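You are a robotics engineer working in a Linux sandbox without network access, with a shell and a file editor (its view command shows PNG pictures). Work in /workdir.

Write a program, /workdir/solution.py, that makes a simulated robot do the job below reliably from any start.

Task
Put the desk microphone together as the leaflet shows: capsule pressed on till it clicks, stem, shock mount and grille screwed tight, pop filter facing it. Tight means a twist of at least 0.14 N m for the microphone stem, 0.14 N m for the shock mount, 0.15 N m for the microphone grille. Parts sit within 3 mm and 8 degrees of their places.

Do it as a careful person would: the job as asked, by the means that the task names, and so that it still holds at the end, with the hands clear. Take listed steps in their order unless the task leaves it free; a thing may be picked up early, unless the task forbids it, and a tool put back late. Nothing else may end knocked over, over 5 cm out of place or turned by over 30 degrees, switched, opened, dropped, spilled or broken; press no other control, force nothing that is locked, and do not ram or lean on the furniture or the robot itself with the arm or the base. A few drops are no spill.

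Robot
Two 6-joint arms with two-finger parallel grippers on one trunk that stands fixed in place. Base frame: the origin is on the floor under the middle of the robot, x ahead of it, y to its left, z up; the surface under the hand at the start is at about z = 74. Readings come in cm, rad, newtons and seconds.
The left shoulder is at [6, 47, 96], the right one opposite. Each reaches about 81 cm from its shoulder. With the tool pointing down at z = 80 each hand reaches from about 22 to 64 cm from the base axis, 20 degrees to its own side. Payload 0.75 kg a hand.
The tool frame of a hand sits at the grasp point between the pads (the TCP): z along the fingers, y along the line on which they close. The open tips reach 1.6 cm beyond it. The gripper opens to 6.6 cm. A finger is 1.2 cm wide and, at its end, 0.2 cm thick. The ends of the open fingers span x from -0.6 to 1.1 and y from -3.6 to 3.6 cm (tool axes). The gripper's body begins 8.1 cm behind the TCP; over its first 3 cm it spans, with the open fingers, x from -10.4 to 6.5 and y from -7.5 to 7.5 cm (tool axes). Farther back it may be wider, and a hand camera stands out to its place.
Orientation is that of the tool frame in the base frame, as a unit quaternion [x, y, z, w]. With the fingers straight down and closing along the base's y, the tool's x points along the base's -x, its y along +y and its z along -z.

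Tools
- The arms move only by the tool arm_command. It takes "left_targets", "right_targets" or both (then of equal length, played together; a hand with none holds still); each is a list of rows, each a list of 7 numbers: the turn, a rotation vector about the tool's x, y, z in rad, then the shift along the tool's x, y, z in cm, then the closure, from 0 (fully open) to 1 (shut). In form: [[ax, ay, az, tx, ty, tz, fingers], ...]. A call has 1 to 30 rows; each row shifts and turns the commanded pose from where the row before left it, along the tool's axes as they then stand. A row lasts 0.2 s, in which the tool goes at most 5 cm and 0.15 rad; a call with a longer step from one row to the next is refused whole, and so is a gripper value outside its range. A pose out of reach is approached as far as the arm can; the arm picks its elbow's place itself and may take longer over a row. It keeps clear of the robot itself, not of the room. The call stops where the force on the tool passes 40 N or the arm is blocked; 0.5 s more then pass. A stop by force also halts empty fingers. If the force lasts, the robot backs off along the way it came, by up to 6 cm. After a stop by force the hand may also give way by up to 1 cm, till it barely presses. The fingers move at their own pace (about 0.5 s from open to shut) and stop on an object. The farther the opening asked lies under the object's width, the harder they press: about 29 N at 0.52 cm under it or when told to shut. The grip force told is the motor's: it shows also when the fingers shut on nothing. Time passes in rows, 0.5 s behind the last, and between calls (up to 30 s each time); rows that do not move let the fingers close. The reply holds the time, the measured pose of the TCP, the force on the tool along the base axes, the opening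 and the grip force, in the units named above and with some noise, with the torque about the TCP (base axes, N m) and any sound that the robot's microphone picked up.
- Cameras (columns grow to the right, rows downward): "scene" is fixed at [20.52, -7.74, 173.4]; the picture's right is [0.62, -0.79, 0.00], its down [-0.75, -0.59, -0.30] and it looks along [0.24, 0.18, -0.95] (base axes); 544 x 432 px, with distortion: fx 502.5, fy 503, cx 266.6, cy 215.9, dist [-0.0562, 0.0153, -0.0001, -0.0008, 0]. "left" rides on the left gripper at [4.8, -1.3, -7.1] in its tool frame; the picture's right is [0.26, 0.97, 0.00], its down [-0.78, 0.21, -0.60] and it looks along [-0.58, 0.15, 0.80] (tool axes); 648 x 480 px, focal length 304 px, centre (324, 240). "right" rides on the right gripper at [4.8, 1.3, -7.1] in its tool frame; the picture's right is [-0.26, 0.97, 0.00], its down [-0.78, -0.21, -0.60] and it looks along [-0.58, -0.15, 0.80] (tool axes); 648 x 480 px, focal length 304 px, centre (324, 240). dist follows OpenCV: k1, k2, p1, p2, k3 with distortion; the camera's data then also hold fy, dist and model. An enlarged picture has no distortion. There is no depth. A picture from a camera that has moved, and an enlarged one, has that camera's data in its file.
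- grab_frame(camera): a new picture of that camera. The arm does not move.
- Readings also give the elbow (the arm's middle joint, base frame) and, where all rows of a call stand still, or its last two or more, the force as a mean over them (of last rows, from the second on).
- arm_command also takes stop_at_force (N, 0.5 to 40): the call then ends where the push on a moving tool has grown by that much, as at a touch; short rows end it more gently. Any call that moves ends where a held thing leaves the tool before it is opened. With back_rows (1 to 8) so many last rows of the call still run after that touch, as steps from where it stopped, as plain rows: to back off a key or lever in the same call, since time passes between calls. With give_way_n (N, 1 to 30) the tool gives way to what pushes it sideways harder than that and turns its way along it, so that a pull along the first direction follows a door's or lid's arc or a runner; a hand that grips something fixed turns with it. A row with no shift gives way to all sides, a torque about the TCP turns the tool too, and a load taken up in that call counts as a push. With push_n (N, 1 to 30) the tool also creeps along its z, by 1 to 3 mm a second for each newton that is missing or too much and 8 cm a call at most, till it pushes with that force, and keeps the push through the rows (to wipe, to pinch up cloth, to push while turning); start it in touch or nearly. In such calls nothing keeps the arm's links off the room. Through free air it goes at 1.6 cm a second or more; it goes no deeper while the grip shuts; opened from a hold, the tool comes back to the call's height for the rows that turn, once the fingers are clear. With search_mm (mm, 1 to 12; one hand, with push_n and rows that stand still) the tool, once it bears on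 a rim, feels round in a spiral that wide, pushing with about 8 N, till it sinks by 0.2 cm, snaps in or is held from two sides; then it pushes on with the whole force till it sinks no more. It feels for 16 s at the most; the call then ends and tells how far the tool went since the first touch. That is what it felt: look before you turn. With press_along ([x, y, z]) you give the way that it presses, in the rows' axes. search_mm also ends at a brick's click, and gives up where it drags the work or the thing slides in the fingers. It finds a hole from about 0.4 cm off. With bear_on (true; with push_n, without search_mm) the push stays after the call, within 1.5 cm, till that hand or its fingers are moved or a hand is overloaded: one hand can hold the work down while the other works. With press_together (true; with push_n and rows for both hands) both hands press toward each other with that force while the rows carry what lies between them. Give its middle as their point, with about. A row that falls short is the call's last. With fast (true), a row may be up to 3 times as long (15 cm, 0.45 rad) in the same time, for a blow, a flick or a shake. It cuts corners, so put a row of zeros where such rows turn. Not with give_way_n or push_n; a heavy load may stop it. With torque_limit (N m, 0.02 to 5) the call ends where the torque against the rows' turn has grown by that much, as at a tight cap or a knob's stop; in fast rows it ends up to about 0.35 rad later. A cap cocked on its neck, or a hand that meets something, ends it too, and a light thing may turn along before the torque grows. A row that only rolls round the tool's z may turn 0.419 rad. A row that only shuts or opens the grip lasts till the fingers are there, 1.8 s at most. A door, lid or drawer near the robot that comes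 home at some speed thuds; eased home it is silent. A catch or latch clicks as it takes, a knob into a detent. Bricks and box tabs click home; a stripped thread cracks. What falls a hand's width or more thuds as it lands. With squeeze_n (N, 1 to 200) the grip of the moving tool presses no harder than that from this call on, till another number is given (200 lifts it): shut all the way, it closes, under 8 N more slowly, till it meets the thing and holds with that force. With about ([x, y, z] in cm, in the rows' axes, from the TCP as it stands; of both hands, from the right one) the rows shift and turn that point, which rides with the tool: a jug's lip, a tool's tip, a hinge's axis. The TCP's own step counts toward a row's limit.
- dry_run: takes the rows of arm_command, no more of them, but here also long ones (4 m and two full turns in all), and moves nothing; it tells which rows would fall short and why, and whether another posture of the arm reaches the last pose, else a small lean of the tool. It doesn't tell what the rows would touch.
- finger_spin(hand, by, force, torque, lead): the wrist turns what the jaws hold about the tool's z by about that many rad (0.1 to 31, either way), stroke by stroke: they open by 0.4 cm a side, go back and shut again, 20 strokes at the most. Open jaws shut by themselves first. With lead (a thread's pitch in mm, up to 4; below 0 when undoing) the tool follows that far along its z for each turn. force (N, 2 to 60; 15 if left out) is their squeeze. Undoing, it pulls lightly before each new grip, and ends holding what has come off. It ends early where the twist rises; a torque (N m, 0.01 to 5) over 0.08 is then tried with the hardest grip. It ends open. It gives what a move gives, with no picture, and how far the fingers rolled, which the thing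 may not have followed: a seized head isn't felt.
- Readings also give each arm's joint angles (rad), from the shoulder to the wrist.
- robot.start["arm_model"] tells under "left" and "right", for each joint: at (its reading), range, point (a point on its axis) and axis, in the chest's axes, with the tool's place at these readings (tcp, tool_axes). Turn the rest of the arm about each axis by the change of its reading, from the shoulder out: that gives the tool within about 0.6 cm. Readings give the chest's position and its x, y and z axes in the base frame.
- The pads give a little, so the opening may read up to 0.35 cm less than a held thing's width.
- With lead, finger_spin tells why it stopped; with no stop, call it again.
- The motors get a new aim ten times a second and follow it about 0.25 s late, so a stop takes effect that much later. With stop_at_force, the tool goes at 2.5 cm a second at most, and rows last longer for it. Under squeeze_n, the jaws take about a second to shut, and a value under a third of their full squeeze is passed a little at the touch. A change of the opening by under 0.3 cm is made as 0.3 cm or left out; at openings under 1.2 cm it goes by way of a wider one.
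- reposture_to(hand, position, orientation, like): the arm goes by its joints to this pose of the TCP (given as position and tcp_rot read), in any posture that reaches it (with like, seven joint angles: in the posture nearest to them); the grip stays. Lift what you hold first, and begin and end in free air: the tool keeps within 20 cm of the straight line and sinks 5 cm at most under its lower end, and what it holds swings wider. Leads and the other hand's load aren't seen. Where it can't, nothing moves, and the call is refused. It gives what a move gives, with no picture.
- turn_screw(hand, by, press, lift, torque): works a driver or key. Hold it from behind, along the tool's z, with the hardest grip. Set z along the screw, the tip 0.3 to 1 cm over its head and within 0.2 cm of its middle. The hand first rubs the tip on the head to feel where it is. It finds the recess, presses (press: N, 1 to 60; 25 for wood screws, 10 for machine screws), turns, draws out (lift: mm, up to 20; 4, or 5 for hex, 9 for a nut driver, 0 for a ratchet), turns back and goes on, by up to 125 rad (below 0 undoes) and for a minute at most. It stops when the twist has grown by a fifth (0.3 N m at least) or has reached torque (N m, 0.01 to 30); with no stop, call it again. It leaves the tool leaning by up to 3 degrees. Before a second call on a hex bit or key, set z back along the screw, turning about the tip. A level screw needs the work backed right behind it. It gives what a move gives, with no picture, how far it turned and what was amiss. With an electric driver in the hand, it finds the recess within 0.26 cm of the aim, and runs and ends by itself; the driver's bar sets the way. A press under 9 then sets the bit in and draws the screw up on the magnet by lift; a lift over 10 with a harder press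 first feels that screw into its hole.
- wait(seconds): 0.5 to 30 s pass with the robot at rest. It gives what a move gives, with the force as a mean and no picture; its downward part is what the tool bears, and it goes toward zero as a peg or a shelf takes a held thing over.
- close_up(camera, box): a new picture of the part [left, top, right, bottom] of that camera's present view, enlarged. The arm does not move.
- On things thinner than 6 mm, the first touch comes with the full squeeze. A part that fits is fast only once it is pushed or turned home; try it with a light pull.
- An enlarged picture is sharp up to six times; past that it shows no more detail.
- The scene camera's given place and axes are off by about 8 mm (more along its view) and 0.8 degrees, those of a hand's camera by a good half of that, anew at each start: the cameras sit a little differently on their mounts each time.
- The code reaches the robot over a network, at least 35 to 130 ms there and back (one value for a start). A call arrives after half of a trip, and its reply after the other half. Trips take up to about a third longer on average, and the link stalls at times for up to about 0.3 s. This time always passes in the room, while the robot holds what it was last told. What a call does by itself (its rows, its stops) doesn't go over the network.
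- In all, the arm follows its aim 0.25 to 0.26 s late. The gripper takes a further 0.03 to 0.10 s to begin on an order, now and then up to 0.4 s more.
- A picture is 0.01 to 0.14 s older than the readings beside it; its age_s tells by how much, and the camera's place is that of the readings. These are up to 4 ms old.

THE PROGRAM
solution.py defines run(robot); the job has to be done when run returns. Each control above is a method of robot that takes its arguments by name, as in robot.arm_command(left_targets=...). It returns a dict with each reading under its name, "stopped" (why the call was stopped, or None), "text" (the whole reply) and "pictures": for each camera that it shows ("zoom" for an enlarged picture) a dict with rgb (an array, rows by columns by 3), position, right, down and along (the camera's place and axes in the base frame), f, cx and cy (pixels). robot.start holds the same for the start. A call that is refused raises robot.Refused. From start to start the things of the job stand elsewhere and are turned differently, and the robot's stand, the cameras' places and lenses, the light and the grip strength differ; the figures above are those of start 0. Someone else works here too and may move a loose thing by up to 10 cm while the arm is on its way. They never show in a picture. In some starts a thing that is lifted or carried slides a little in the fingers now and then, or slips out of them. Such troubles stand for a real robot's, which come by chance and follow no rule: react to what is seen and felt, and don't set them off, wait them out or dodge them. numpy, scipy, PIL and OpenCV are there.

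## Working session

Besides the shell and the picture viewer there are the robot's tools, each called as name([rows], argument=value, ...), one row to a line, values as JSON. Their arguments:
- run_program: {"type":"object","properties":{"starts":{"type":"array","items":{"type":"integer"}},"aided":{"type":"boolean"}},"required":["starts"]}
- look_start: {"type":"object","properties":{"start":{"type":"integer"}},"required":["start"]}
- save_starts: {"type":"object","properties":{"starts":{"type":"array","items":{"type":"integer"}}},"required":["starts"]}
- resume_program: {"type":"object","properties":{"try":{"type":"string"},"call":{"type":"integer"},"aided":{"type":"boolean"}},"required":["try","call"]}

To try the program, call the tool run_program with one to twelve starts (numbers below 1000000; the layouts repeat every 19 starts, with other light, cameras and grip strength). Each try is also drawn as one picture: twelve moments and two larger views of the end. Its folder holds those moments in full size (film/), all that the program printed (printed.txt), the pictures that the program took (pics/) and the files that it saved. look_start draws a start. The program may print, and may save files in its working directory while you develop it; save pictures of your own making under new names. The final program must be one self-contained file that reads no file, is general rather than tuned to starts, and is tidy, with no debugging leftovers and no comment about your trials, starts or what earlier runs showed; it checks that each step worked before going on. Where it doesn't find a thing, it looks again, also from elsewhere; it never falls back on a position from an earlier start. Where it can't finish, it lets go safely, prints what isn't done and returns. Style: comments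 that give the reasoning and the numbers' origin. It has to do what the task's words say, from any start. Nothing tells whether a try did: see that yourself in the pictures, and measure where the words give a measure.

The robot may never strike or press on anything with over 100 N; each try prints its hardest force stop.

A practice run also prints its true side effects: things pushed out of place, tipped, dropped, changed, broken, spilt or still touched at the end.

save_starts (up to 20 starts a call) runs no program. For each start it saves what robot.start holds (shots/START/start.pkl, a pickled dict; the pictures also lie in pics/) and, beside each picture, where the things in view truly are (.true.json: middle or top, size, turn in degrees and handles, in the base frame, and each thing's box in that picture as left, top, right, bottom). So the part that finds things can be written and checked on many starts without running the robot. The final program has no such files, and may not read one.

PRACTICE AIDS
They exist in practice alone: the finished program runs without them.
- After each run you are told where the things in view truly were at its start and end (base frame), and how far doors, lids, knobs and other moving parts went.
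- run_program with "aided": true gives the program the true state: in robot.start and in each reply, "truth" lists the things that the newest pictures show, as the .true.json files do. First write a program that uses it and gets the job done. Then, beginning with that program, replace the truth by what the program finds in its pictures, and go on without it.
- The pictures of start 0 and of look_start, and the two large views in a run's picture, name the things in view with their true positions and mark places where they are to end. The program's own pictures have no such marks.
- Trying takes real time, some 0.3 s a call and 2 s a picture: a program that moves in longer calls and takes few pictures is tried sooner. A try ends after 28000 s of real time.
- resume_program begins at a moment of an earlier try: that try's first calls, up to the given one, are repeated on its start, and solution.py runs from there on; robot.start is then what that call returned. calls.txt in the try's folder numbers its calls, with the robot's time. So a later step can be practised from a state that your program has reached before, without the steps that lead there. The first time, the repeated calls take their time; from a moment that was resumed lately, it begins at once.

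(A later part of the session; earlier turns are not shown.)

View /workdir/runs/077_start67/film.png

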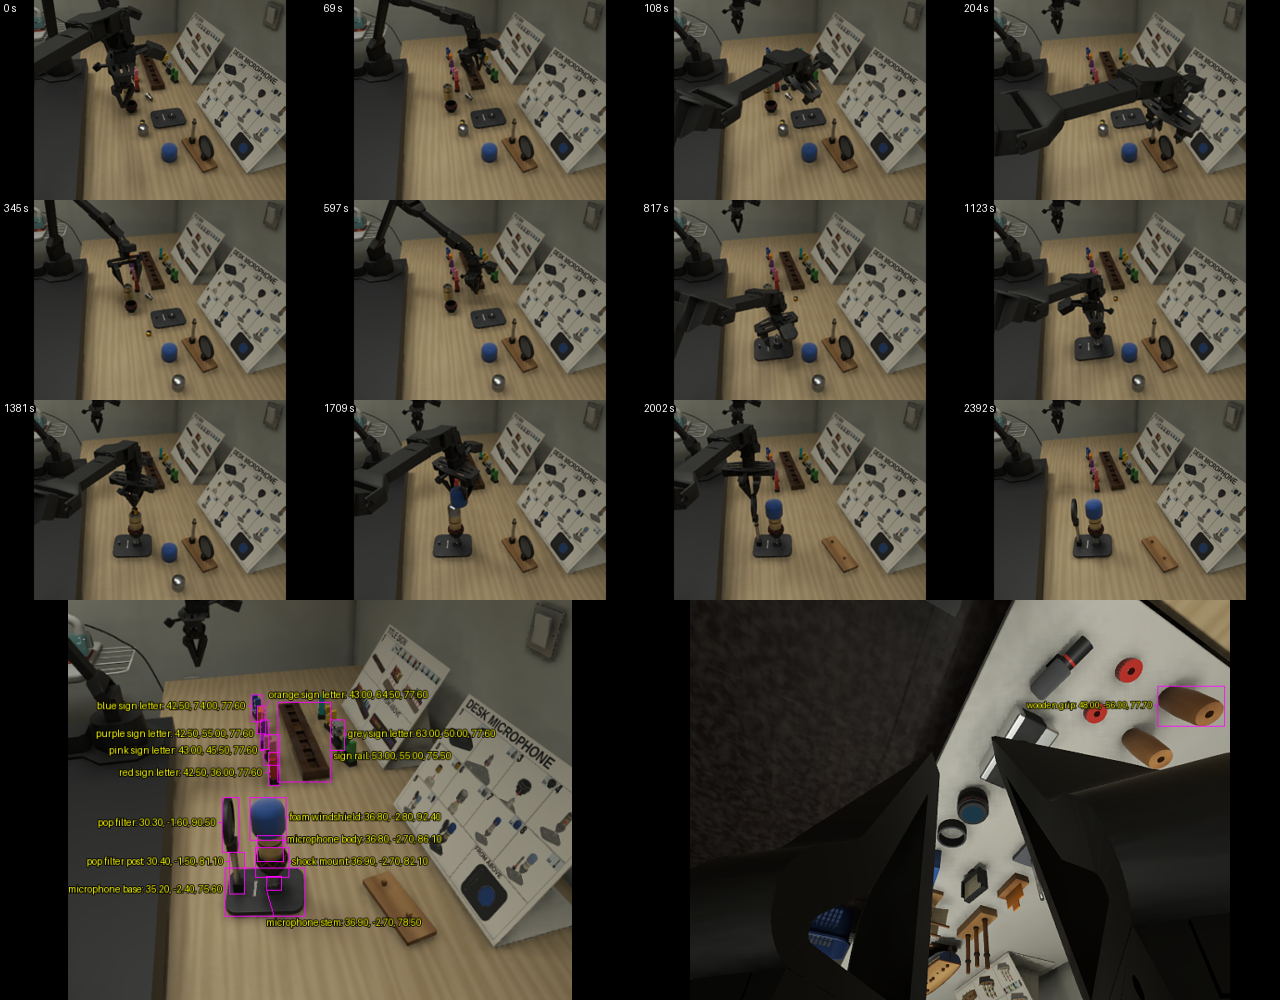

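```bash
cd /workdir; for s in 67 68 69 70 71 72; do echo == $s; grep -a "stroke True\|HEARD" runs/077_start$s/log.txt | cut -c1-110; done; cat lg.sh
```

```text
== 67
 548   924    stroke True end 0.42 roll 1.08 gap 2.45 [37.63 -3.87 78.07] F [0.9, 0.6, 5.3] [0.01, 0.11, 0.25,
 737  1199    stroke True end 0.50 roll 1.31 gap 5.52 [37.19 -3.01 83.56] F [-1.1, 0.7, 6.3] [-0.05, 0.1, 0.26
 875  1383    HEARD snap
1066  1652    stroke True end 0.55 roll -0.70 gap 3.96 [36.93 -2.42 91.95] F [1.8, 1.9, 3.1] [-0.1, 0.07, 0.23
== 68
 503   795    stroke True end 0.41 roll 1.65 gap 2.44 [ 39.5  -18.42  78.31] F [-0.1, -0.6, 0.0] [-0.03, 0.13,
 677  1033    stroke True end 0.40 roll 1.33 gap 5.52 [ 39.29 -18.26  83.69] F [-0.6, -1.1, 0.4] [-0.06, 0.14,
 812  1182    HEARD snap
 987  1432    stroke True end 0.42 roll -0.87 gap 4.06 [ 39.4  -18.1   92.11] F [-0.1, -1.9, 1.7] [-0.13, 0.12
== 69
 371   586    stroke True end 0.42 roll 1.94 gap 2.43 [ 40.11 -10.85  78.15] F [-0.3, -1.0, -0.4] [-0.03, 0.13
 593   889    stroke True end 0.47 roll 0.95 gap 5.66 [ 39.98 -10.28  83.6 ] F [-0.7, -1.2, 1.2] [-0.13, 0.03,
 730  1066    HEARD snap
 904  1319    stroke True end 0.41 roll -1.01 gap 4.07 [39.7  -9.97 92.24] F [0.4, 0.0, 0.8] [-0.1, 0.0, 0.23,
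== 70
 450   744    stroke True end 0.45 roll 2.08 gap 2.45 [ 41.17 -15.99  77.87] F [-0.8, 0.6, 2.8] [-0.15, 0.01, 
 626   998    stroke True end 0.47 roll 1.35 gap 5.49 [ 41.24 -15.61  83.55] F [-1.9, -1.3, 0.8] [0.07, 0.18, 
 774  1195    HEARD snap
1369  2118    stroke True end 0.45 roll -0.92 gap 4.0 [ 41.31 -15.31  92.1 ] F [1.2, 0.2, 3.8] [-0.06, 0.13, 0
== 71
 465   714    stroke True end 0.45 roll 0.77 gap 2.44 [34.19 -6.34 78.16] F [-0.7, -2.1, 1.1] [0.08, 0.22, 0.2
 636   944    stroke True end 0.40 roll 0.94 gap 5.5 [34.04 -6.18 83.65] F [0.2, -1.2, 0.2] [0.11, 0.29, 0.37,
 877  1316    HEARD snap
1051  1565    stroke True end 0.41 roll -1.01 gap 4.05 [33.77 -5.94 92.26] F [0.7, 1.5, 0.9] [-0.04, 0.14, 0.2
== 72
 343   574    stroke True end 0.45 roll 1.88 gap 2.42 [39.66 -8.9  77.86] F [0.1, -0.6, 2.2] [-0.15, 0.06, 0.1
 542   858    stroke True end 0.45 roll 1.26 gap 5.5 [39.58 -8.63 83.34] F [0.0, -2.0, 0.9] [-0.01, 0.13, 0.22
 687  1044    HEARD snap
 861  1302    stroke True end 0.53 roll -0.96 gap 3.98 [39.38 -8.29 91.96] F [-1.1, -1.4, -1.8] [0.06, 0.19, 0
# lg.sh RUNDIR FROMCALL TOCALL [grep -v pattern] [width]
awk -v a=$2 -v b=$3 '$1+0>=a && $1+0<=b' runs/$1/log.txt | grep -av "CHECKPOINT\|LINE\|TROUBLE${4:+\\|$4}" | sed 's/ tilt 0 pic.*//; s/ pic [0-9]*$//; s/  */ /g; s/^ *\([0-9]*\) [0-9]* /\1 /; s/\[ /[/g; s/ \]/]/g; s/<genexpr>/meas/' | cut -c1-${5:-200}
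```

```bash
cd /workdir; sh lg.sh runs/077_start67 1180 1680 "zzzz" 150 | grep -v " judge\| examine.*q0\| best " | head -90
```

```text
awk: fatal: cannot open file `runs/runs/077_start67/log.txt' for reading: No such file or directory
```

```bash
cd /workdir; cat src/h_join.py
```

```text
# ---------------------------------------------------------------- joining parts

def rolls(angle, step):
    """Rows that roll the tool by that angle, in steps of at most that size."""
    count = int(abs(angle) / step) + 1
    return [np.r_[0, 0, angle / count, 0, 0, 0]] * count


class Fitter(Handler):
    """Seats the parts and makes them fast."""

    def __init__(self, robot):
        super().__init__(robot)
        self.carried = set()  # the parts that have been over their seats
        self.turned = collections.Counter()  # how far each screwed part has been turned since it was seated

    def inspect(self, picture, name):
        """Find the microphone, and then the part by itself, since it has play or may not be home.

        A part that sits askew, on the rim or beside its seat counts as loose again, at the pose found.
        Tells whether enough of the part was in view.
        """
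        self.sight(picture)
        rise = 0 if name in self.fast else SEATS[name].rise
        home, picture = seat(name, self.poses), picture.behind(self.pieces([name]))
        fit, askew = (best_fit([picture], SHAPES[name], shift(0.6 * rise * UP) @ home,
                               [tilt, tilt, 0.01, aside, aside, up + rise / 3])
                      for tilt, aside, up in ((0.015, 0.12, 0.08), (0.2, 0.5, 0.7)))
        if fit.length < 4:
            return False
        off = difference(home, askew.pose)
        amiss = (norm(off[:2]) > 7 * DEG or norm(off[3:5]) > 0.4 or off[5] > rise + 0.35) and off[5] > -0.4
        if (name not in self.fast and amiss and askew.quality > max(0.55, fit.quality + 0.12)
                and not self.is_refuted(name, askew.pose)):
            self.built, self.poses[name] = [other for other in self.built if other != name], askew.pose
            raise Askew(f"the {name} sits askew")
        if fit.quality < 0.4:
            raise Trouble(f"the {name} is not on its seat")
        self.poses[name] = fit.pose
        return True

    def tap(self, arm, goal, spot, rim, deepest):
        """Rise, come down over the spot and feel for the seat. The friction in the joints is steady only after
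        some way in one direction, hence the run-up. Returns the height reached."""
        for _ in range(3):
            arm.move(shift(spot + UP * (rim + 1.1)) @ goal)
            if (arm.pose - goal)[2, 3] > rim + 0.4:
                break
        else:
            return -np.inf  # a thread has caught and holds the hand down
        arm.move(shift(spot + UP * (rim + 0.45)) @ goal)
        return arm.lower(shift(spot) @ goal, deepest)

    def feel(self, arm, name, goal):
        """Tap at the likeliest spots round the goal, where the part touches its seat, until it sinks in."""
        rim, needed = 0.0, 0.8
        if SEATS[name].rim - SEATS[name].home < 1.2:
            # These sink in by 0.3 to 0.6 cm, no more than the eye errs; a tap beside the hole tells the rim's height.
            rim, needed = self.tap(arm, goal, 0.5 * goal[:3, 1], 0.3, 1.2), 0.2
            if rim > 0.12:  # seldom is the rim that high, but friction in the joints can feign a touch
                rim = min(rim, self.tap(arm, goal, -0.5 * goal[:3, 1], 0.3, 1.2))
            if abs(rim) > 0.4:
                return False
        spots = grid(*[np.linspace(-0.6, 0.6, 31)] * 2)
        belief = np.exp(-0.5 * (norm(spots) / 0.2) ** 2)
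        for _ in range(8):
            if self.tap(arm, goal, spots[belief.argmax()], rim, needed + 0.1 - rim) < rim - needed:
                return True
            # A part finds its hole from about 0.15 cm off, so the hole is unlikely to be that near to this tap.
            belief *= 1 - 0.9 * np.exp(-(norm((spots - (arm.pose - goal)[:3, 3])[:, :2]) / 0.15) ** 4)
        return False

    def aim(self, arm, spin):
        """The tool pose at which the load, turned by spin about its axis, just touches its seat."""
        name = arm.load
        return shift(UP * (SEATS[name].rim - SEATS[name].home)) @ seat(name, self.poses) @ spin @ inverse(arm.held)

    def outlook(self, arm, T):
        """A tool pose near T, as high, from which the camera sees about half of the load's support.

        From T itself the load may hide it, and under a leaning hand it lies beyond the picture's edge.
        """
        support, points, gap = SEATS[arm.load].support, self.obstacles(arm), arm.read("finger_gap")
        least, views = min(2, arm.clearance(arm.chain.angles(T), gap, points) - 0.3), [(-1, T)]
        across, under = T[:3, 1] * [1, 1, 0], self.poses[support]
        for aside, back in itertools.product((0, 2.5, -2.5, 5, -5), (0, 3, 6, 9)):
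            step = aside * across + back * np.cross(UP, across)
            halfway, P = (arm.chain.within(shift(share * step) @ T, 0.3) for share in (0.5, 1))
            if all(arm.chain.reaches(pose, 0.2) and arm.clearance(arm.chain.angles(pose), gap, points) > least
                   for pose in (halfway, P)):
                eye = (inverse(under) @ P @ arm.on_mount(arm.errors))[:3, 3]
                seen = arm.would_see(P, apply(under, outline(SHAPES[support], eye, 0.2)[0]), self.pieces([support]))
                views.append((min(0.5, seen.mean()) - 0.015 * norm(step), P))
        return max(views, key=lambda view: view[0])[1]

    def line_up(self, arm, spin):
        """Come down to just over the seat, seeing load and seat in the same pictures; returns the aim."""
        name, support = arm.load, SEATS[arm.load].support
        for height in (HOVER[name] + 0.7, HOVER[name]):
            arm.glide(self.outlook(arm, shift(height * UP) @ self.aim(arm, spin)))
            if support == "base":
                self.sight(self.measure(arm))
            else:
                self.inspect(self.measure(arm), support)
        goal = self.aim(arm, spin)
        for height in sorted({HOVER[name], 1.5}, reverse=True):
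            arm.glide(shift(height * UP) @ goal)
        return goal

    def insert(self, name, way):
        """Carry the load to its seat, let it sink in as far as it goes under a few newtons, and let go."""
        arm, depth = way.arm, SEATS[name].rim - SEATS[name].home
        spin = turn(UP * (bearing(way.pose[:, 0]) - bearing(seat(name, self.poses)[:, 0])))
        self.carried.add(name)
        self.left.clicked = self.right.clicked = False
        above = shift((HOVER[name] + 2) * UP) @ self.aim(arm, spin)
        self.travel(arm, arm.chain.angles(arm.chain.within(above, 0.3)))
        for _ in range(4):
            goal = self.line_up(arm, spin)
            if name == "foam" or self.feel(arm, name, goal):  # the foam centres itself on the grille's dome
                break
            arm.glide(shift((HOVER[name] + 0.7) * UP) @ goal)
        else:
            raise Trouble(f"the {name} doesn't find its seat")
        if name == "foam":  # narrowed, it jams at the foot of the dome; set free between the fingers, it slides on
            arm.lower(goal, 1.1, 0.35)
            arm.fingers(way.grasp.width + 0.3)
        else:
            arm.ease()
            arm.lower(arm.pose, depth, 0.4)
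        self.let_go(arm, opening(way.grasp.width))
        self.confirm(arm, name)

    def confirm(self, arm, name):
        """Look whether a part that has just been left on its seat sits well, and clear off."""
        self.poses[name], self.turned[name] = seat(name, self.poses), 0
        self.built.append(name)
        self.inspect(self.look(arm), name)
        arm.move(arm.chain.backed(arm.pose, 3))

    def straighten(self, name):
        """Push foam that has tipped on the grille's dome upright between the open fingers; it then slides on.

        Gripped and taken off, it would pull the body out of the mount.
        """
        arm = self.right

        def tool(pose):  # round the foam's middle, with a finger on the side that it leans to
            centre = apply(pose, 3.4 * UP)
            aside = wrapped(bearing(pose[:3, 2]) + np.pi / 2 - arm.heading(centre), np.pi)
            return placed(hand_pose(arm.heading(centre) + aside), centre) @ shift(-PAD)

        self.use(arm)
        arm.fingers(OPEN)
        self.travel(arm, arm.chain.angles(arm.chain.backed(tool(self.poses[name]), 6)))
        T = tool(self.find(arm, name, self.poses[name], 0.3))
        arm.arrive(T)
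        way = (seat(name, self.poses)[:3, 3] - apply(T, PAD)) * [1, 1, 0]
        arm.glide(shift(way + 0.3 * way / norm(way)) @ T, 0.3)  # the open fingers leave 0.45 cm on each side
        arm.glide(shift(way + 4 * UP) @ T)
        self.confirm(arm, name)

    def come_over(self, name, tool):
        """Bring the open right hand over a seated part; tool gives its pose for the work from the part's."""
        arm = self.right
        self.travel(arm, arm.chain.angles(arm.chain.backed(tool(self.poses[name]), 5)))
        self.inspect(self.look(arm), name)
        arm.glide(arm.chain.backed(tool(self.poses[name]), 4))

    def steady_body(self):
        """The body turns freely in the mount, so the left hand holds it while the grille is screwed on."""
        arm = self.left
        self.use(arm)
        cost, T = self.steadying(self.poses)
        if cost == np.inf:
            raise Trouble("the left hand can't get at the body")
        arm.fingers(OPEN)
        self.travel(arm, arm.chain.angles(arm.chain.backed(T, 7)))
        for back in (7, 4):
            arm.glide(arm.chain.backed(T, back))
            before = middle("body", self.poses["body"])
            self.inspect(self.look(arm), "body")
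            T = shift(middle("body", self.poses["body"]) - before) @ T
        self.close_at(arm, T, "body", GRIPS["body"][1])

    def twist(self, arm):
        """The torque against tightening (N m)."""
        return -np.dot(arm.read("wrist_torque"), arm.pose[:3, 2])

    def stroke(self, arm):
        """Roll on to the stroke's end; tells whether the thread has come tight on the way.

        A free thread takes up to 0.1 N m and the reading errs by 0.05, so tight is 0.35 N m, which leaves
        well over the 0.15 asked. Or it is 0.25 N m kept up for 0.3 rad: then the base turns, or the pads slip.
        """
        while arm.q[5] < STROKE - 0.1:
            if arm.send(rolls(min(STROKE - arm.q[5], 2.8), 0.1), torque_limit=0.18, about=TWIST_AXIS.tolist()):
                twists = []
                while len(twists) < 10 or (len(twists) < 30 and max(twists[-3:]) > 0.17):
                    arm.send(rolls(0.02, 0.1))
                    twists.append(self.twist(arm))
                    if np.mean(twists[-2:]) > 0.35 or sum(twist > 0.25 for twist in twists) >= 15:
                        return True
        return False

    def unscrew(self, arm, name):
        """Undo all that was turned and a little more, so that the part drops into the start of its thread."""
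        left = self.turned.pop(name) + 0.5
        while True:
            angle = min(left, arm.q[5] + STROKE + 0.5)
            arm.send(rolls(-angle, 0.1), about=TWIST_AXIS.tolist())
            left -= angle
            if left <= 0:
                return
            arm.fingers(OPEN)
            arm.send(rolls(STROKE - arm.q[5], 0.4), about=TWIST_AXIS.tolist())
            arm.fingers(0)

    def screw(self, name):
        """Turn the part home in strokes of 0.7 turns; the threads take three to five turns."""
        arm, width = self.right, TWISTS[name][1]

        def tool(pose):  # from above, heights are seen best on the whole microphone
            return twisting_pose(arm, name, placed(pose, np.r_[pose[:2, 3], seat(name, self.poses)[2, 3]]), -STROKE)

        if name == "grille":
            self.steady_body()
        else:
            self.use(arm)
        arm.fingers(OPEN)
        self.come_over(name, tool)
        for _ in range(12):
            arm.glide(shift(2.2 * UP) @ tool(self.poses[name]))
            self.inspect(self.look(arm), name)  # each stroke may shove the base a little
            self.close_at(arm, tool(self.poses[name]), name, width)
            arm.lower(arm.pose, 0.6)  # a light push, or the hand may creep up and lift the part off its thread
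            tight = self.stroke(arm)
            self.turned[name] += arm.q[5] + STROKE
            if tight and self.turned[name] < 1.5 * 2 * np.pi:  # so early, the thread is crossed: begin anew
                self.unscrew(arm, name)
                tight = False
            if tight:
                break
            arm.ease()
            arm.fingers(OPEN)
            arm.glide(shift(2.2 * UP) @ arm.pose, 1.2)  # clear of the part, which a rubbing finger would undo
            arm.send(rolls(-STROKE - arm.q[5], 0.4))
        self.let_go(arm, OPEN, 5)
        if name == "grille":
            self.let_go(self.left, OPEN, 7)
        self.sight(self.look(arm), 0.25)  # the base turns along once the thread is tight
        if not tight:
            raise Trouble(f"the {name} doesn't come tight")

    def press(self, name, forces):
        """Press the part down with the shut fingertips, harder and harder until it clicks."""
        arm = self.right

        def tool(pose):  # the middle of the fingertips, on the axis of the seat and as high as the part's top
            top = seat(name, self.poses)[:3, 3] * [1, 1, 0] + UP * (pose[2, 3] + HEIGHT[name])
            return placed(hand_pose(arm.heading(top)), top) @ shift(-TIPS)

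        self.use(arm)
        arm.fingers(OPEN)
        self.come_over(name, tool)
        arm.fingers(0)
        arm.glide(shift(1.2 * UP) @ tool(self.poses[name]))
        goal = tool(seat(name, self.poses))
        arm.lower(goal, 0.8)
        for force in forces:
            if not arm.clicked:
                arm.send([np.zeros(6)] * 5, push_n=force)
        arm.forget_slack()
        arm.glide(shift(3 * UP) @ arm.pose)
        arm.fingers(OPEN)
        self.inspect(self.look(arm), name)

    def fasten(self, name):
        """The body, the post and the filter just rest on their seats."""
        if name in TWISTS:
            self.screw(name)
        elif name == "capsule":
            self.press(name, (10, 16, 20, 24, 27, 30, 30))  # it takes 20 to 24 N
            if not any(arm.clicked for arm in self.arms):
                raise Trouble("the capsule doesn't click")
        elif name == "foam" and (self.poses[name] - seat(name, self.poses))[2, 3] > 0.15:  # mostly it slides home
            self.press(name, (6,))
            if (self.poses[name] - seat(name, self.poses))[2, 3] > 0.35:
                raise Trouble("the foam is not all the way down")
        self.fast.append(name)
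```

```bash
cd /workdir; sh lg.sh 077_start67 1180 1680 "judge" 130 | grep -v " best " | head -120
```

```text
1184 lowered -0.57 of 1.5 F [-2.7, -1.7, 8.2]
1184 let go right post [30.6 -1.47 75.14] F [-2.7, -1.7, 8.2]
1190 sight built q0.75 l109 d [-0. -0.7 0.3] [-0.06 0.01 -0.1] err None tilt None
1190 insp post q0.75 l33 d [0. -0.3 0.] [-0.02 0.04 0.02] err None tilt None
1190 inspL post q0.73 l33 d [-0.3 -1.3 0.1] [0.02 0.02 0.17] err None tilt None
1191 GRIP filter r lean30 c3.2 at[58.9 -14.9 75.2] q[0.4 1. 0.7 0.5 1.3 -1.5]
1195 find filter q0.85 l28 d [-0. 0.4 0.1] [-0.11 -0.17 0.11] err None tilt None
1199 find filter q0.83 l32 d [0.1 0.2 -0.4] [0.01 -0.11 0.01] err None tilt None
1208 gap 0.67
1213 meas filter q0.79 l27 d [-0.1 0.1 -0.] [-0.04 -0.02 0.01] err None tilt None
1213 measL filter q0.80 l26 d [1.4 0.7 -0.4] [-0.08 0.09 -0.13] err None tilt None
1213 measLS filter q0.71 l13 d [-0.5 -2.4 -3.6] [0.65 -0.52 0.35] err None tilt None
1213 INSERT filter r lean30 c0.5 at[30.7 -2.5 85.3] q[1. 0.3 1.7 0.3 0.7 -0.6]
1215 outlook 5.0 5.8
1223 meas filter q0.81 l27 d [-0.1 0.1 -0.1] [0. 0.05 -0.09] err None tilt None
1223 measL filter q0.88 l25 d [1.5 0.1 -0.6] [0.01 0.15 -0.18] err None tilt None
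1223 measLS filter q0.70 l25 d [-0.1 -2.2 -1.8] [0.45 -0.16 0.27] err None tilt None
1223 sight built q0.76 l134 d [0.3 -0.4 -0.1] [0.1 0.14 -0.14] err None tilt None
1223 insp post q0.95 l22 d [0.2 0. 0.] [-0.02 -0.01 -0.] err None tilt None
1223 inspL post q0.95 l23 d [0.1 0.2 0.] [-0.06 -0.02 -0.01] err None tilt None
1223 outlook 5.0 5.8
1225 meas filter q0.80 l27 d [-0.1 0.1 -0.1] [-0.01 -0.01 -0.02] err None tilt None
1225 measL filter q0.88 l21 d [4.1 -4.1 -2.7] [0.69 0.58 0.61] err None tilt None
1225 measLS filter q0.76 l19 d [-3.8 -2.2 -3.2] [0.44 -0.98 0.12] err None tilt None
1225 sight built q0.79 l134 d [0.3 -0.3 -0.] [0.03 0.02 -0.18] err None tilt None
1225 insp post q0.93 l23 d [0.2 0.1 0.] [-0.03 -0.01 0.] err None tilt None
1225 inspL post q0.92 l24 d [0.2 0.2 0.] [-0.09 -0.05 0.07] err None tilt None
1238 tap [0. 0.] at [0.01 -0.02 -1.1] F [0.1, 0.8, 1.2]
1242 lowered -0.09 of 1.5 F [-0.3, 0.0, 7.1]
1242 let go right filter [30.49 -1.62 85.54] F [-0.3, 0.0, 7.1]
1251 sight built q0.82 l53 d [0.3 -0.1 -1.] [-0.13 0.06 -0.05] err None tilt None
1251 insp filter q0.79 l29 d [0.4 -0.1 0.7] [0.03 -0.07 -0.02] err None tilt None
1251 inspL filter q0.96 l23 d [6.2 -1.9 0.1] [-0.02 -0.37 0.75] err None tilt None
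1251 !! trouble: the filter sits askew
1251 let go right None None F [0.2, -0.4, -1.3]
1260 GRIP filter r lean6 c0.1 at[30.4 -1.9 86.2] q[1.1 0.5 1.3 0. 1.3 -0.3]
1264 find filter q0.73 l45 d [-0.1 -0.2 0.1] [0.05 0.3 0.07] err None tilt None
1268 find filter q0.72 l46 d [0.2 -0.2 0.2] [0.01 -0.09 -0.01] err None tilt None
1275 gap 0.67
1280 meas filter q0.75 l27 d [-0.1 -0. -0.] [0.09 0.57 -0.32] err None tilt None
1280 measL filter q0.86 l16 d [3.1 -4. -2.7] [0.72 0.84 0.37] err None tilt None
1280 measLS filter q0.80 l27 d [5.8 -0.8 0.2] [0.25 1.27 1.04] err None tilt None
1280 INSERT filter r lean0 c0.0 at[30.7 -2.4 85.4] q[1.1 0.6 1.1 0. 1.5 -0.3]
1281 outlook 2.5 2.5
1285 meas filter q0.73 l28 d [-0.3 -0.1 -0.] [-0.02 0.04 -0.56] err None tilt None
1285 measL filter q0.85 l28 d [-7. 1.1 0.3] [-0.14 -0.67 -0.63] err None tilt None
1285 measLS filter q0.85 l29 d [-5.3 1.4 0.1] [-0.15 -0.5 0.57] err None tilt None
1285 sight built q0.81 l143 d [0.2 -0.4 0.9] [0.03 -0.17 -0.04] err None tilt None
1285 insp post q0.77 l25 d [0. -0.2 0.] [0.06 0.01 0.] err None tilt None
1285 inspL post q0.78 l27 d [0.1 -0.4 0.] [0.08 0. 0.04] err None tilt None
1285 outlook 0.0 0.0
1289 meas filter q0.82 l28 d [-0.3 0. -0.] [-0.05 -0.35 -0.21] err None tilt None
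1289 measL filter q0.87 l28 d [-7. 1.5 -0.4] [-0.19 -1.08 -0.35] err None tilt None
1289 measLS filter q0.78 l26 d [0.7 0.1 -0.1] [-0.01 -0.19 1.14] err None tilt None
1289 sight built q0.81 l128 d [0.2 -0.5 -0.1] [0.08 0.07 -0.04] err None tilt None
1289 insp post q0.80 l20 d [-0.2 -0.1 0.1] [0.02 -0.01 0.] err None tilt None
1289 inspL post q0.81 l19 d [0.9 -0.2 0.] [0.01 -0.02 0.07] err None tilt None
1295 tap [0. 0.] at [0.08 -0. 0.29] F [0.7, -0.7, 7.4]
1301 tap [-0.12 0.] at [-0.08 0.06 0.32] F [1.9, 1.0, 3.1]
1306 tap [-0.04 -0.16] at [0.08 -0.17 0.29] F [1.8, 1.8, 10.4]
1310 tap [-0.12 -0.12] at [-0.08 -0.07 0.35] F [-0.5, 0.8, 4.8]
1314 tap [0.08 0.2] at [0.03 0.19 0.33] F [1.8, 2.2, 7.0]
1318 tap [0.24 0.08] at [0.33 0.13 0.32] F [0.3, 0.0, 5.7]
1322 tap [-0.24 0.] at [-0.18 0.03 0.31] F [1.6, 1.4, 8.7]
1327 tap [-0.12 -0.24] at [0. -0.14 0.31] F [-0.9, -0.1, 9.9]
1329 outlook 0.0 0.0
1331 meas filter q0.85 l28 d [0.1 -0.1 -0.] [-0.01 -0.06 -0.04] err None tilt None
1331 measL filter q0.85 l28 d [-6.9 1.3 -0.3] [-0.15 -0.8 -0.01] err None tilt None
1331 measLS filter q0.62 l21 d [-0.4 -3.1 -2.1] [0.68 -0.08 0.3] err None tilt None
1331 sight built q0.83 l114 d [0.2 -0.4 0.1] [-0.08 -0.04 -0.07] err None tilt None
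1331 insp post q0.59 l12 d [-0. 0. 0.] [0.01 0.02 0.] err None tilt None
1331 inspL post q0.79 l10 d [6.4 -0.4 0.] [-0.01 0.01 0.05] err None tilt None
1331 outlook 0.0 0.0
1333 meas filter q0.84 l27 d [0.1 -0.1 -0.1] [0.02 0.02 -0.02] err None tilt None
1333 measL filter q0.88 l28 d [-6.8 1.3 -0.3] [-0.12 -0.71 0.04] err None tilt None
1333 measLS filter q0.60 l27 d [2.6 -0.8 0.8] [0.15 0.38 0.24] err None tilt None
1333 sight built q0.82 l121 d [0.2 -0.4 0.1] [0.08 -0.01 0.] err None tilt None
1333 insp post q0.61 l11 d [-0.1 0. 0.] [0. 0.01 0.] err None tilt None
1333 inspL post q0.77 l12 d [-1.7 -1.2 0.] [0.07 -0.03 0.] err None tilt None
1339 tap [0. 0.] at [0.04 0.01 0.21] F [0.2, 2.3, 9.4]
1344 tap [-0.12 -0.08] at [0.02 0.02 0.22] F [0.3, 0.0, 5.0]
1349 tap [-0.12 -0.12] at [-0.16 -0.1 0.24] F [1.4, 2.8, 5.7]
1353 tap [-0.16 0.12] at [-0.11 0.22 0.22] F [2.1, 2.0, 12.9]
1360 tap [0.04 -0.2] at [0.16 -0.11 0.21] F [-0.4, -1.5, 5.3]
1365 tap [0. -0.2] at [0.03 -0.13 0.23] F [-0.2, -1.3, 11.0]
1371 tap [0.12 0.2] at [0.11 0.23 0.25] F [1.5, 4.9, 2.9]
1375 tap [-0.2 0.08] at [-0.05 0.19 0.22] F [0.7, 1.7, 7.4]
1377 outlook 0.0 0.0
1379 meas filter q0.84 l29 d [0.2 -0.1 -0.] [0.01 0.03 0.] err None tilt None
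1379 measL filter q0.89 l27 d [-6.7 1.3 -0.3] [-0.13 -0.69 -0.] err None tilt None
1379 measLS filter q0.61 l28 d [2.5 -0.4 1.8] [0.09 0.37 0.44] err None tilt None
1379 sight built q0.85 l115 d [0.2 -0.4 -0.1] [-0. 0.04 -0.03] err None tilt None
1379 insp post q0.65 l13 d [-0. -0.1 0.] [0.01 0.02 0.] err None tilt None
1379 inspL post q0.81 l9 d [8.3 -0.2 0.] [0.06 0.33 0.11] err None tilt None
1379 outlook 2.5 2.5
1383 meas filter q0.80 l29 d [0.2 -0.1 -0.1] [0.02 0.03 -0.04] err None tilt None
1383 measL filter q0.89 l25 d [-6.7 1.3 -0.4] [-0.11 -0.69 -0.01] err None tilt None
1383 measLS filter q0.66 l30 d [0.6 -0.3 0.4] [0.05 -0.06 0.4] err None tilt None
1383 sight built q0.76 l138 d [0.2 -0.5 0.1] [0.05 0. -0.02] err None tilt None
1383 insp post q0.70 l15 d [-0.1 -0.1 -0.] [0.01 0. 0.] err None tilt None
1383 inspL post q0.78 l15 d [0.2 -0.6 -0.] [0.09 0.04 0.12] err None tilt None
1391 tap [0. 0.] at [0.13 0.16 0.19] F [0.4, 1.9, 9.8]
1395 tap [0. -0.04] at [-0.03 -0.05 0.22] F [-0.4, -1.5, 4.6]
1399 tap [-0.08 0.12] at [-0.08 0.26 0.18] F [1.0, 1.5, 8.0]
1404 tap [0.16 -0.04] at [0.22 0.07 0.21] F [1.2, 2.1, 9.2]
1409 tap [-0.16 0.08] at [-0.14 0.2 0.2] F [1.2, 1.9, 10.8]
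1413 tap [0.16 -0.12] at [0.12 0.02 0.21] F [0.6, 2.0, 2.3]
1418 tap [-0.2 0.] at [-0.13 0.15 0.19] F [-0.6, 0.4, 8.9]
1423 tap [0.08 -0.2] at [0.1 -0.08 0.23] F [1.9, 3.7, 2.8]
1425 outlook 0.0 0.0
1427 meas filter q0.83 l28 d [0.2 -0.1 -0.] [0. 0.03 0.03] err None tilt None
1427 measL filter q0.87 l28 d [-6.8 1.3 -0.4] [-0.12 -0.71 0.09] err None tilt None
1427 measLS filter q0.62 l28 d [2.8 -0.9 0.3] [0.16 0.41 0.19] err None tilt None
1427 sight built q0.83 l119 d [0.1 -0.5 -0.1] [-0.01 -0.05 -0.02] err None tilt None
1427 insp post q0.70 l12 d [0.1 0. 0.] [0.02 0.01 0.] err None tilt None
1427 inspL post q0.80 l8 d [8.8 -2.7 -0.] [0.09 0.11 0.03] err None tilt None
1427 outlook 0.0 0.0
1429 meas filter q0.86 l28 d [0.2 -0.1 -0.] [0.01 0.03 0.01] err None tilt None
1429 measL filter q0.92 l26 d [-6.6 1.3 -0.3] [-0.12 -0.69 0.] err None tilt None
1429 measLS filter q0.62 l28 d [2.8 -0.9 0.3] [0.17 0.42 0.18] err None tilt None
```

```bash
cd /workdir; sh lg.sh 077_start70 776 1200 "judge\| best \|insp\|sight\|outlook" 130 | sed 's/ err None tilt None//' | head -130
```

```text
780 GRIP grille r lean30 c1.3 at[40.1 10.5 74.] q[1. 1.1 0.9 0. 0.7 -0.]
783 find grille q0.30 l10 d [-0. -0. -0.] [-3.33 0.43 -0.01]
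783 !! trouble: the grille is not where it was expected
783 let go right None None F [0.4, 0.6, 1.5]
816 examine grille [40.13 10.52 76.24]
823 stance grille REFUTED None
823 examine grille [34.81 16.69 76.32]
829 stance grille 176 None None
829 poses base[42. -14.]:None board[62. -18.]:None post[61. -13.]:None filter[62. -22.]:None foam[50. -32.]:None stem[41. -16.]:No
829 GRIP grille l lean-44 c3.3 at[35.2 16.8 78.5] q[-0.6 1. 1.1 -0.3 1.7 -0.4]
832 find grille q0.46 l31 d [-0. 0. 0.] [0.11 0.18 -0.19]
836 find grille q0.55 l30 d [-0. 0.1 0.] [-0.06 -0.01 -0.15]
843 gap 3.97
848 meas grille q0.77 l27 d [0. 0. 0.] [-0.54 0.16 -0.56]
848 measL grille q0.79 l30 d [-0.9 -5.7 0.] [-0.61 0.13 -0.44]
848 measLS grille q0.51 l31 d [0.1 -9. -0.7] [-1.58 0.12 -0.46]
848 PUT l lean50 c3.1 at[45.6 14.6 76.2] q[-0.4 1. 1.1 -0.8 1.4 2.2]
851 meas grille q0.64 l27 d [0.6 -0.6 0.1] [-0.02 -0.02 -0.]
851 measL grille q0.65 l27 d [1. -1.3 1.5] [-0.04 -0.01 0.01]
851 measLS grille q0.63 l24 d [1.4 -3.7 1.8] [-0.07 -0.04 1.83]
858 let go left grille [45.64 14.34 75.63] F [1.7, -0.2, 4.6]
864 find grille q0.57 l34 d [0. 0. 0.9] [0.12 -0.22 -0.17]
865 GRIP grille l lean-40 c3.1 at[45.7 14.4 76.2] q[-1. 1. 1.2 0.7 1.3 1.]
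868 find grille q0.64 l19 d [-0. 0. -0.4] [-0.07 -0.03 -0.02]
873 find grille q0.66 l19 d [-0. -0. 0.2] [-0.01 0.04 0.04]
880 gap 3.97
885 meas grille q0.65 l14 d [0. -0. 0.] [0.02 -0.01 -0.2]
885 measL grille q0.81 l16 d [-0.3 0.2 -0.6] [0.78 0.62 -1.02]
885 measLS grille q0.81 l16 d [3.8 -9. 1.4] [0.83 0.64 0.52]
885 PUT l lean-40 c3.1 at[45.7 14.4 76.2] q[-1. 0.9 1.2 0.7 1.3 1.]
886 meas grille q0.83 l16 d [-0. 0. -0.] [0.04 -0.01 -0.05]
886 measL grille q0.83 l16 d [-0.7 -0.3 0.2] [0.04 -0.01 -0.06]
886 measLS grille q0.75 l17 d [2.5 -5.9 -0.1] [0.19 -0.03 0.54]
898 let go left grille [45.67 14.41 75.15] F [-2.5, 1.8, 4.2]
904 find grille q0.65 l18 d [0. -0. -0.2] [-0.52 -0.75 -0.27]
905 !! trouble: the grille has slid in the fingers
905 let go left None None F [0.3, 0.2, -1.8]
914 GRIP grille l lean-40 c3.1 at[45.1 13.6 76.2] q[-1. 1. 1.2 0.7 1.3 1.]
918 find grille q0.60 l18 d [0. -0. 0.7] [-0.05 -0.06 -0.05]
922 find grille q0.70 l19 d [-0. -0. -0.5] [-0.01 -0.04 0.04]
930 gap 4.0
935 meas grille q0.68 l14 d [0. -0. 0.] [0.07 0.04 -0.08]
935 measL grille q0.82 l16 d [-0.5 0.3 -0.3] [0.82 0.67 -0.87]
935 measLS grille q0.77 l16 d [1.4 -4. -0.3] [0.85 0.71 0.34]
935 PUT l lean-40 c3.1 at[45.2 13.5 76.1] q[-1. 1. 1.2 0.7 1.3 1.]
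936 meas grille q0.83 l16 d [-0.1 0.1 0.] [0.01 -0.02 -0.02]
936 measL grille q0.81 l17 d [-0.9 0.1 0.5] [0.01 -0.02 -0.04]
936 measLS grille q0.72 l16 d [1.9 -5.7 0.6] [0.14 -0.05 1.01]
948 let go left grille [45.34 13.46 75.18] F [-2.3, 4.6, 5.5]
954 find grille q0.67 l18 d [0. -0. 0.6] [-0.45 -0.8 -0.14]
955 !! trouble: the grille has slid in the fingers
955 let go left None None F [1.0, -0.2, -2.2]
964 GRIP grille l lean-40 c3.1 at[44.7 12.7 76.2] q[-1. 1. 1.2 0.7 1.3 1.]
968 find grille q0.57 l18 d [0. -0. 0.3] [-0.08 -0.07 -0.07]
972 find grille q0.73 l18 d [0. -0. 0.1] [0.05 0.08 -0.16]
979 gap 4.0
984 meas grille q0.66 l14 d [-0. 0. -0.] [0.01 -0.04 -0.2]
984 measL grille q0.79 l16 d [-0.4 0.4 -2.2] [0.78 0.48 -0.63]
984 measLS grille q0.78 l15 d [2.7 -4.3 -1.6] [0.75 0.57 0.64]
984 INSERT grille l lean50 c2.6 at[41.1 -15.8 89.4] q[-1.1 0.9 0.9 0.1 0.5 -0.1]
994 meas grille q0.68 l17 d [-0.1 -0.1 0.] [0.08 0.01 -0.01]
994 measL grille q0.65 l17 d [-0.5 -1.2 0.7] [0.13 -0.01 -0.01]
994 measLS grille q0.67 l17 d [1.5 -0.8 0.4] [0.47 -0.34 1.35]
996 meas grille q0.66 l18 d [-0.2 -0.1 0.] [0.03 -0.02 -0.01]
996 measL grille q0.67 l17 d [-2. -1. 0.1] [0.07 -0.1 -0.02]
996 measLS grille q0.67 l16 d [1.2 0.1 0.4] [0.03 0.1 1.8]
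1008 tap [0.42 0.27] at [0.13 -0.06 1.82] F [1.2, -3.8, 8.0]
1012 tap [-0.42 -0.27] at [-0.03 -0.26 1.77] F [1.2, -1.5, 9.5]
1021 meas grille q0.67 l16 d [0.2 0.1 0.] [0.03 -0.07 -0.06]
1021 measL grille q0.70 l16 d [3.2 1.8 0.3] [-0.05 0.12 -0.03]
1021 measLS grille q0.60 l20 d [-2.8 -5.2 0.5] [1.04 -1.11 -0.17]
1023 meas grille q0.69 l17 d [0.2 0.1 0.] [-0.02 0.05 0.02]
1023 measL grille q0.75 l16 d [2.3 -0.6 0.6] [0.5 -0.53 -0.04]
1023 measLS grille q0.72 l16 d [3.4 1.9 0.3] [-0.09 0.21 1.82]
1035 tap [0.42 0.27] at [0.49 0.23 1.74] F [3.9, -5.1, 0.6]
1038 tap [-0.42 -0.27] at [0.29 -0.04 1.78] F [-0.9, 5.1, 4.0]
1047 meas grille q0.71 l16 d [0. 0. 0.] [0.44 -0.55 0.11]
1047 measL grille q0.70 l15 d [4.4 3.2 0.5] [-0.27 0.39 0.17]
1047 measLS grille q0.65 l19 d [-6. -3. 0.2] [0.52 -0.91 -0.24]
1051 meas grille q0.71 l16 d [0.1 0.1 0.] [0.11 -0.02 -0.04]
1051 measL grille q0.72 l16 d [2.7 0.3 0.6] [0.25 -0.16 -0.05]
1051 measLS grille q0.77 l16 d [3.1 -5.5 2.5] [0.62 0.34 1.8]
1061 tap [0.42 0.27] at [0.45 0.19 1.7] F [-1.4, 1.2, 7.6]
1065 tap [-0.42 -0.27] at [0.08 -0.24 1.76] F [0.5, 2.1, 11.4]
1072 meas grille q0.73 l16 d [-0.1 -0. -0.] [0.08 -0.14 0.02]
1072 measL grille q0.78 l16 d [1.5 0.7 0.8] [0.4 -0.5 -0.01]
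1072 measLS grille q0.67 l17 d [-2. -7.3 1.6] [0.79 -0.2 1.78]
1076 meas grille q0.74 l16 d [-0.1 -0. 0.] [0.17 -0.12 -0.04]
1076 measL grille q0.78 l15 d [6. 3.8 -0.2] [-0.06 0.09 -0.02]
1076 measLS grille q0.70 l19 d [-7.9 -4.3 -0.7] [0.64 -1.13 -0.09]
1085 tap [0.42 0.28] at [0.48 0.13 1.49] F [1.5, -2.5, 0.8]
1089 tap [-0.42 -0.28] at [-0.43 -0.38 1.37] F [0.4, -3.4, 1.8]
1092 !! trouble: the grille doesn't find its seat
1098 let go left grille [41.04 -15.61 91.26] F [-0.6, 1.8, 10.5]
1133 !! trouble: the grille is not on its seat
1137 !! trouble: the grille is not on its seat
1141 there grille False
1141 examine grille [20.17 -4.98 76.28]
1149 stance grille 179 None None
1149 poses base[42. -14.]:None board[62. -18.]:None post[61. -13.]:None filter[62. -22.]:None foam[50. -32.]:None stem[41. -16.]:N
1149 GRIP grille r lean-40 c3.4 at[20.2 -4.6 78.5] q[1. 0.9 1.2 0.5 1.5 0.7]
1155 find grille q0.83 l31 d [-0.1 -0.1 0.] [-0.21 -0.13 -0.09]
1159 find grille q0.85 l31 d [-0.1 -0. -0.] [-0.01 -0.05 -0.]
1166 gap 4.06
1171 meas grille q0.85 l25 d [-0.1 0.2 0.] [0.05 0.01 -0.03]
1171 measL grille q0.85 l25 d [-0.9 -0.2 0.2] [0.05 0.02 -0.04]
1171 measLS grille q0.85 l24 d [-1.1 -0.2 0.3] [0.04 0.02 1.76]
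1171 PUT r lean50 c3.3 at[36.1 8.9 76.2] q[1.2 1. 1.2 -1.2 0.5 1.6]
1174 meas grille q0.98 l25 d [-0. 0. -0.] [0.01 0. 0.01]
1174 measL grille q1.00 l24 d [-0.1 -0.1 -0.9] [0.01 0.02 0.01]
1174 measLS grille q0.99 l24 d [-0.1 -0. -1.] [0.01 0.02 1.81]
1184 let go right grille [36.09 8.9 75.86] F [-0.9, -2.4, 2.3]
1190 find grille q0.98 l29 d [0.1 -0.3 0.1] [-0.07 0.15 -0.26]
1191 GRIP grille l lean30 c2.1 at[36. 9. 76.2] q[-0.7 0.9 1.3 -0.5 1.2 2.2]
1197 find grille q0.70 l20 d [0. -0. 1.3] [0.21 0.12 -0.21]
```

```bash
cd /workdir; cat src/g_hand.py
```

```text
# ---------------------------------------------------------------- handling parts

class Handler(Planner):
    """Takes parts, sets them down and slides the base, each time guided by the hand's own camera."""

    touched = None  # the part that a hand has last gone for

    def find(self, arm, name, guess, doubt, turned=0.1):
        """The pose of a loose part that should be about doubt (cm) and turned (rad) from the guess."""
        tilting = 0.02 if name in RACKED else 0.01
        yawing = 0.001 if name in ROUND and abs(guess[2, 2]) > 0.5 else turned
        fit = best_fit([self.look(arm).behind(self.pieces([name]))], SHAPES[name], guess,
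                       [tilting, tilting, yawing, doubt, doubt, 0.25], shift(middle(name, guess)))
        if fit.quality < 0.42:
            self.refute(name, f"the {name} is not where it was expected")
        self.poses[name] = fit.pose
        return fit.pose

    def sight(self, picture, turned=0.06):
        """Find all that is fast as one shape; it may have turned about the stud by about that much (rad)."""
        base = levelled("base", self.poses["base"])
        solids = [solid.moved(BUILT[name]) for name in self.fast for solid in SHAPES[name]]
        fit = best_fit([picture.behind(self.pieces(self.fast))], solids, base, [0.01, 0.01, turned, 0.4, 0.4, 0.25],
                       shift(apply(base, STUD)))
        if fit.length < 5:  # from close above, a wide part may hide all that is under it
            return
        if fit.quality < 0.35:
            raise Trouble("the microphone is not where it was")
        self.poses |= {name: fit.pose @ BUILT[name] for name in self.built}

    def measure(self, arm):
        """Find how the load sits in the fingers; returns the picture, with the load as a thing in the way.

        The pads centre it and square it up, but it may slide between them and pivot, most easily about y.
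        """
        name, T, picture = arm.load, arm.pose, self.look(arm)
        planned = inverse(arm.way.grasp.tool)
        guess = T @ shift(PAD - apply(planned @ inverse(arm.held), PAD)) @ planned  # as planned, but slid as last seen
        solids = SHAPES[name]
        if name == "foam":  # it narrows as a whole between the fingers
            solids = [solid.moved(np.diag([1, 0.955, 1, 1])) for solid in solids]
        firm, loose = [0.003, 0.015, 0.003, 0.3, 0.08, 0.3], [0.05, 0.15, 0.05, 0.55, 0.08, 0.55]
        fit, pivoted, sunk = (best_fit([picture], solids, shift(-drop * UP) @ guess, sigma, T @ shift(PAD))
                              for drop, sigma in ((0, firm), (0, loose), (1.8, loose)))
        if pivoted.quality > fit.quality + 0.1:  # one picture tells a pivot to 3 degrees only, so it must be plain
            fit = pivoted
        if sunk.quality > fit.quality + 0.1 and (fit.pose - sunk.pose)[2, 3] > 1:
            fit = sunk
        if fit.quality < (0.5 if name == "foam" else 0.35) or arm.read("finger_gap") < 0.3:
            raise Trouble(f"the {name} is not in the fingers")
        arm.held = inverse(T) @ fit.pose
        return picture.behind([(solid, fit.pose) for solid in SHAPES[name]])

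    def close_at(self, arm, T, name, width):
        """Foam would be squashed flat by the full force, so it is only narrowed by 0.3 cm."""
        if not arm.arrive(T):
            raise Trouble(f"the fingers don't get to the {name}")
        arm.ease()
        if abs(arm.fingers(width - 0.3 if name == "foam" else 0) - width) > 0.6:
            raise Trouble(f"the fingers have missed the {name}")

    def grip(self, name, way):
        """Close the fingers on a loose part, finding it anew twice on the way in."""
        arm, tool, pose, self.touched = way.arm, way.grasp.tool, way.pose, name
        self.use(arm)
        arm.fingers(opening(way.grasp.width))
        with self.blaming(self.missed, name, way):
            self.travel(arm, arm.chain.angles(arm.chain.backed(pose @ tool, 7)))
            pose = self.find(arm, name, pose, 0.8)
            for back in (6.5, 3.5):
                arm.glide(arm.chain.backed(pose @ tool, back), 1.5)
            self.close_at(arm, self.find(arm, name, pose, 0.3, 0.04) @ tool, name, way.grasp.width)

    def take(self, name, way):
        arm = way.arm
        self.grip(name, way)
        arm.load, arm.way, arm.held = name, way, inverse(way.grasp.tool)
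        from_table, lifted = self.on_table(name), shift(2.5 * UP) @ arm.pose
        del self.poses[name]
        arm.glide(lifted, 0.7)  # straight up, which frees a part from its peg
        self.measure(arm)
        if from_table and norm(apply(way.grasp.tool @ arm.held, PAD) - PAD) > 1.1:  # the pads are 2 cm long
            self.put(way._replace(pose=shift(-2.5 * UP) @ lifted @ inverse(way.grasp.tool)))
            raise Askew(f"the {name} has slid in the fingers")

    def let_go(self, arm, gap, back=4):
        """Stop pushing, so that the hand doesn't spring when it opens, and back away."""
        arm.ease()
        arm.fingers(gap)
        if arm.load == "filter":  # fingers that held its foot have the disc over them
            arm.glide(arm.pose @ shift(-2 * UP), 0.7)
        arm.load = None
        arm.glide(arm.chain.backed(arm.pose, back), 1.4)

    def put(self, way):
        """Set the load down on the table."""
        arm, name = way.arm, way.arm.load
        self.travel(arm, arm.chain.angles(shift(2.5 * UP) @ way.pose @ way.grasp.tool))
        self.measure(arm)
        goal = way.pose @ inverse(arm.held)
        arm.glide(shift(0.8 * UP) @ goal)
        arm.lower(goal, 1.2)
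        self.let_go(arm, opening(way.grasp.width))
        self.poses[name], self.missed[name][:] = way.pose, 0
        self.find(arm, name, way.pose, 0.5)
        arm.move(arm.chain.backed(arm.pose, 3))

    def rake(self, name):
        """Push a part that no hold takes along the table with the fingertips, and look how it then lies."""
        arm, T, gap, step = self.raking(name)
        if not arm:
            self.refute(name, f"no hand can get at the {name}")
        self.touched = name
        self.use(arm)
        arm.fingers(gap)
        self.travel(arm, arm.chain.angles(arm.chain.backed(T, 7)))
        arm.glide(arm.chain.backed(T, 1))
        T = shift(UP * (arm.lower(T, 0.8) + 0.15)) @ T  # just clear of the table, as it is felt
        arm.glide(shift(step + step / norm(step)) @ T)  # the fingers begin 1 cm behind the part
        self.refuted.append((name, self.poses[name]))
        self.poses[name] = shift(step) @ self.poses[name]
        arm.glide(arm.chain.backed(arm.pose, 5), 1.4)
        arm.fingers(OPEN)
        self.examine(name)
        self.require([name])

    def arrange(self, urgent):
        """Move the parts that stand in the way, or that no easy hold takes to their seats. If one can't be
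        taken, and can't wait until its turn has cleared the way, what obstructs the arm is moved first."""
        moves = collections.Counter()
        for _ in range(16):
            loose = [name for name in ORDER if name not in self.built and (name in urgent or not self.racked(name))]
            hindering = self.in_the_way(self.site)
            todo = [name for name in loose
                    if name in hindering or self.carriage(name)[0] >= (10 if moves[name] < 2 else np.inf)]
            costs = {name: cheapest(self.holds(name))[0] for name in ORDER if name not in self.built}
            movable = [name for name in costs if costs[name] < np.inf and moves[name] < 4]
            name, avoid = min((name for name in todo if name in movable), key=costs.get, default=None), ()
            for stuck in todo:
                if not name and (stuck in urgent + hindering
                                 or cheapest(self.holds(stuck, None, self.onward(stuck)))[0] == np.inf):
                    name, avoid = self.obstructor(stuck, [other for other in movable if moves[other] < 3])
            if name:
                pick, put = self.staging(name, avoid)
                moves[name] += 1 if pick else 4
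                if pick:
                    self.take(name, pick)
                    self.put(put)
            elif urgent and urgent[0] in todo:
                self.rake(urgent[0])
                moves[urgent[0]] = 0
            else:
                return
        raise Trouble("the parts can't be laid out within reach")

    def slide(self):
        """Slide the base to the site by its stud, or by what is screwed on it: it is heavier than a hand may lift."""
        handle = self.fast[:3][-1]
        for _ in range(6):
            if norm((self.site - self.poses["base"])[:2, 3]) < 1.5:
                self.spot = apply(self.poses["base"], STUD)
                return
            way, step = self.leg(handle)
            arm = way.arm
            self.grip(handle, way)
            start, aim = arm.pose, step
            for _ in range(4):  # against the base's friction the hand trails by up to 3 cm, so it aims beyond
                if arm.follow(arm.line(shift(aim) @ start, 0.8), touching=True):
                    raise Trouble("the base has slipped out of the fingers, or met something")
                gone = (arm.pose - start)[:3, 3] * [1, 1, 0]
                if norm(step - gone) < 0.6:
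                    break
                aim = aim + step - gone
            self.poses |= {name: shift(gone) @ self.poses[name] for name in self.built}
            self.let_go(arm, opening(way.grasp.width), 7)
            self.sight(self.look(arm), 0.3)  # it swings round behind the stud
        raise Trouble("the base doesn't come to its place")
```

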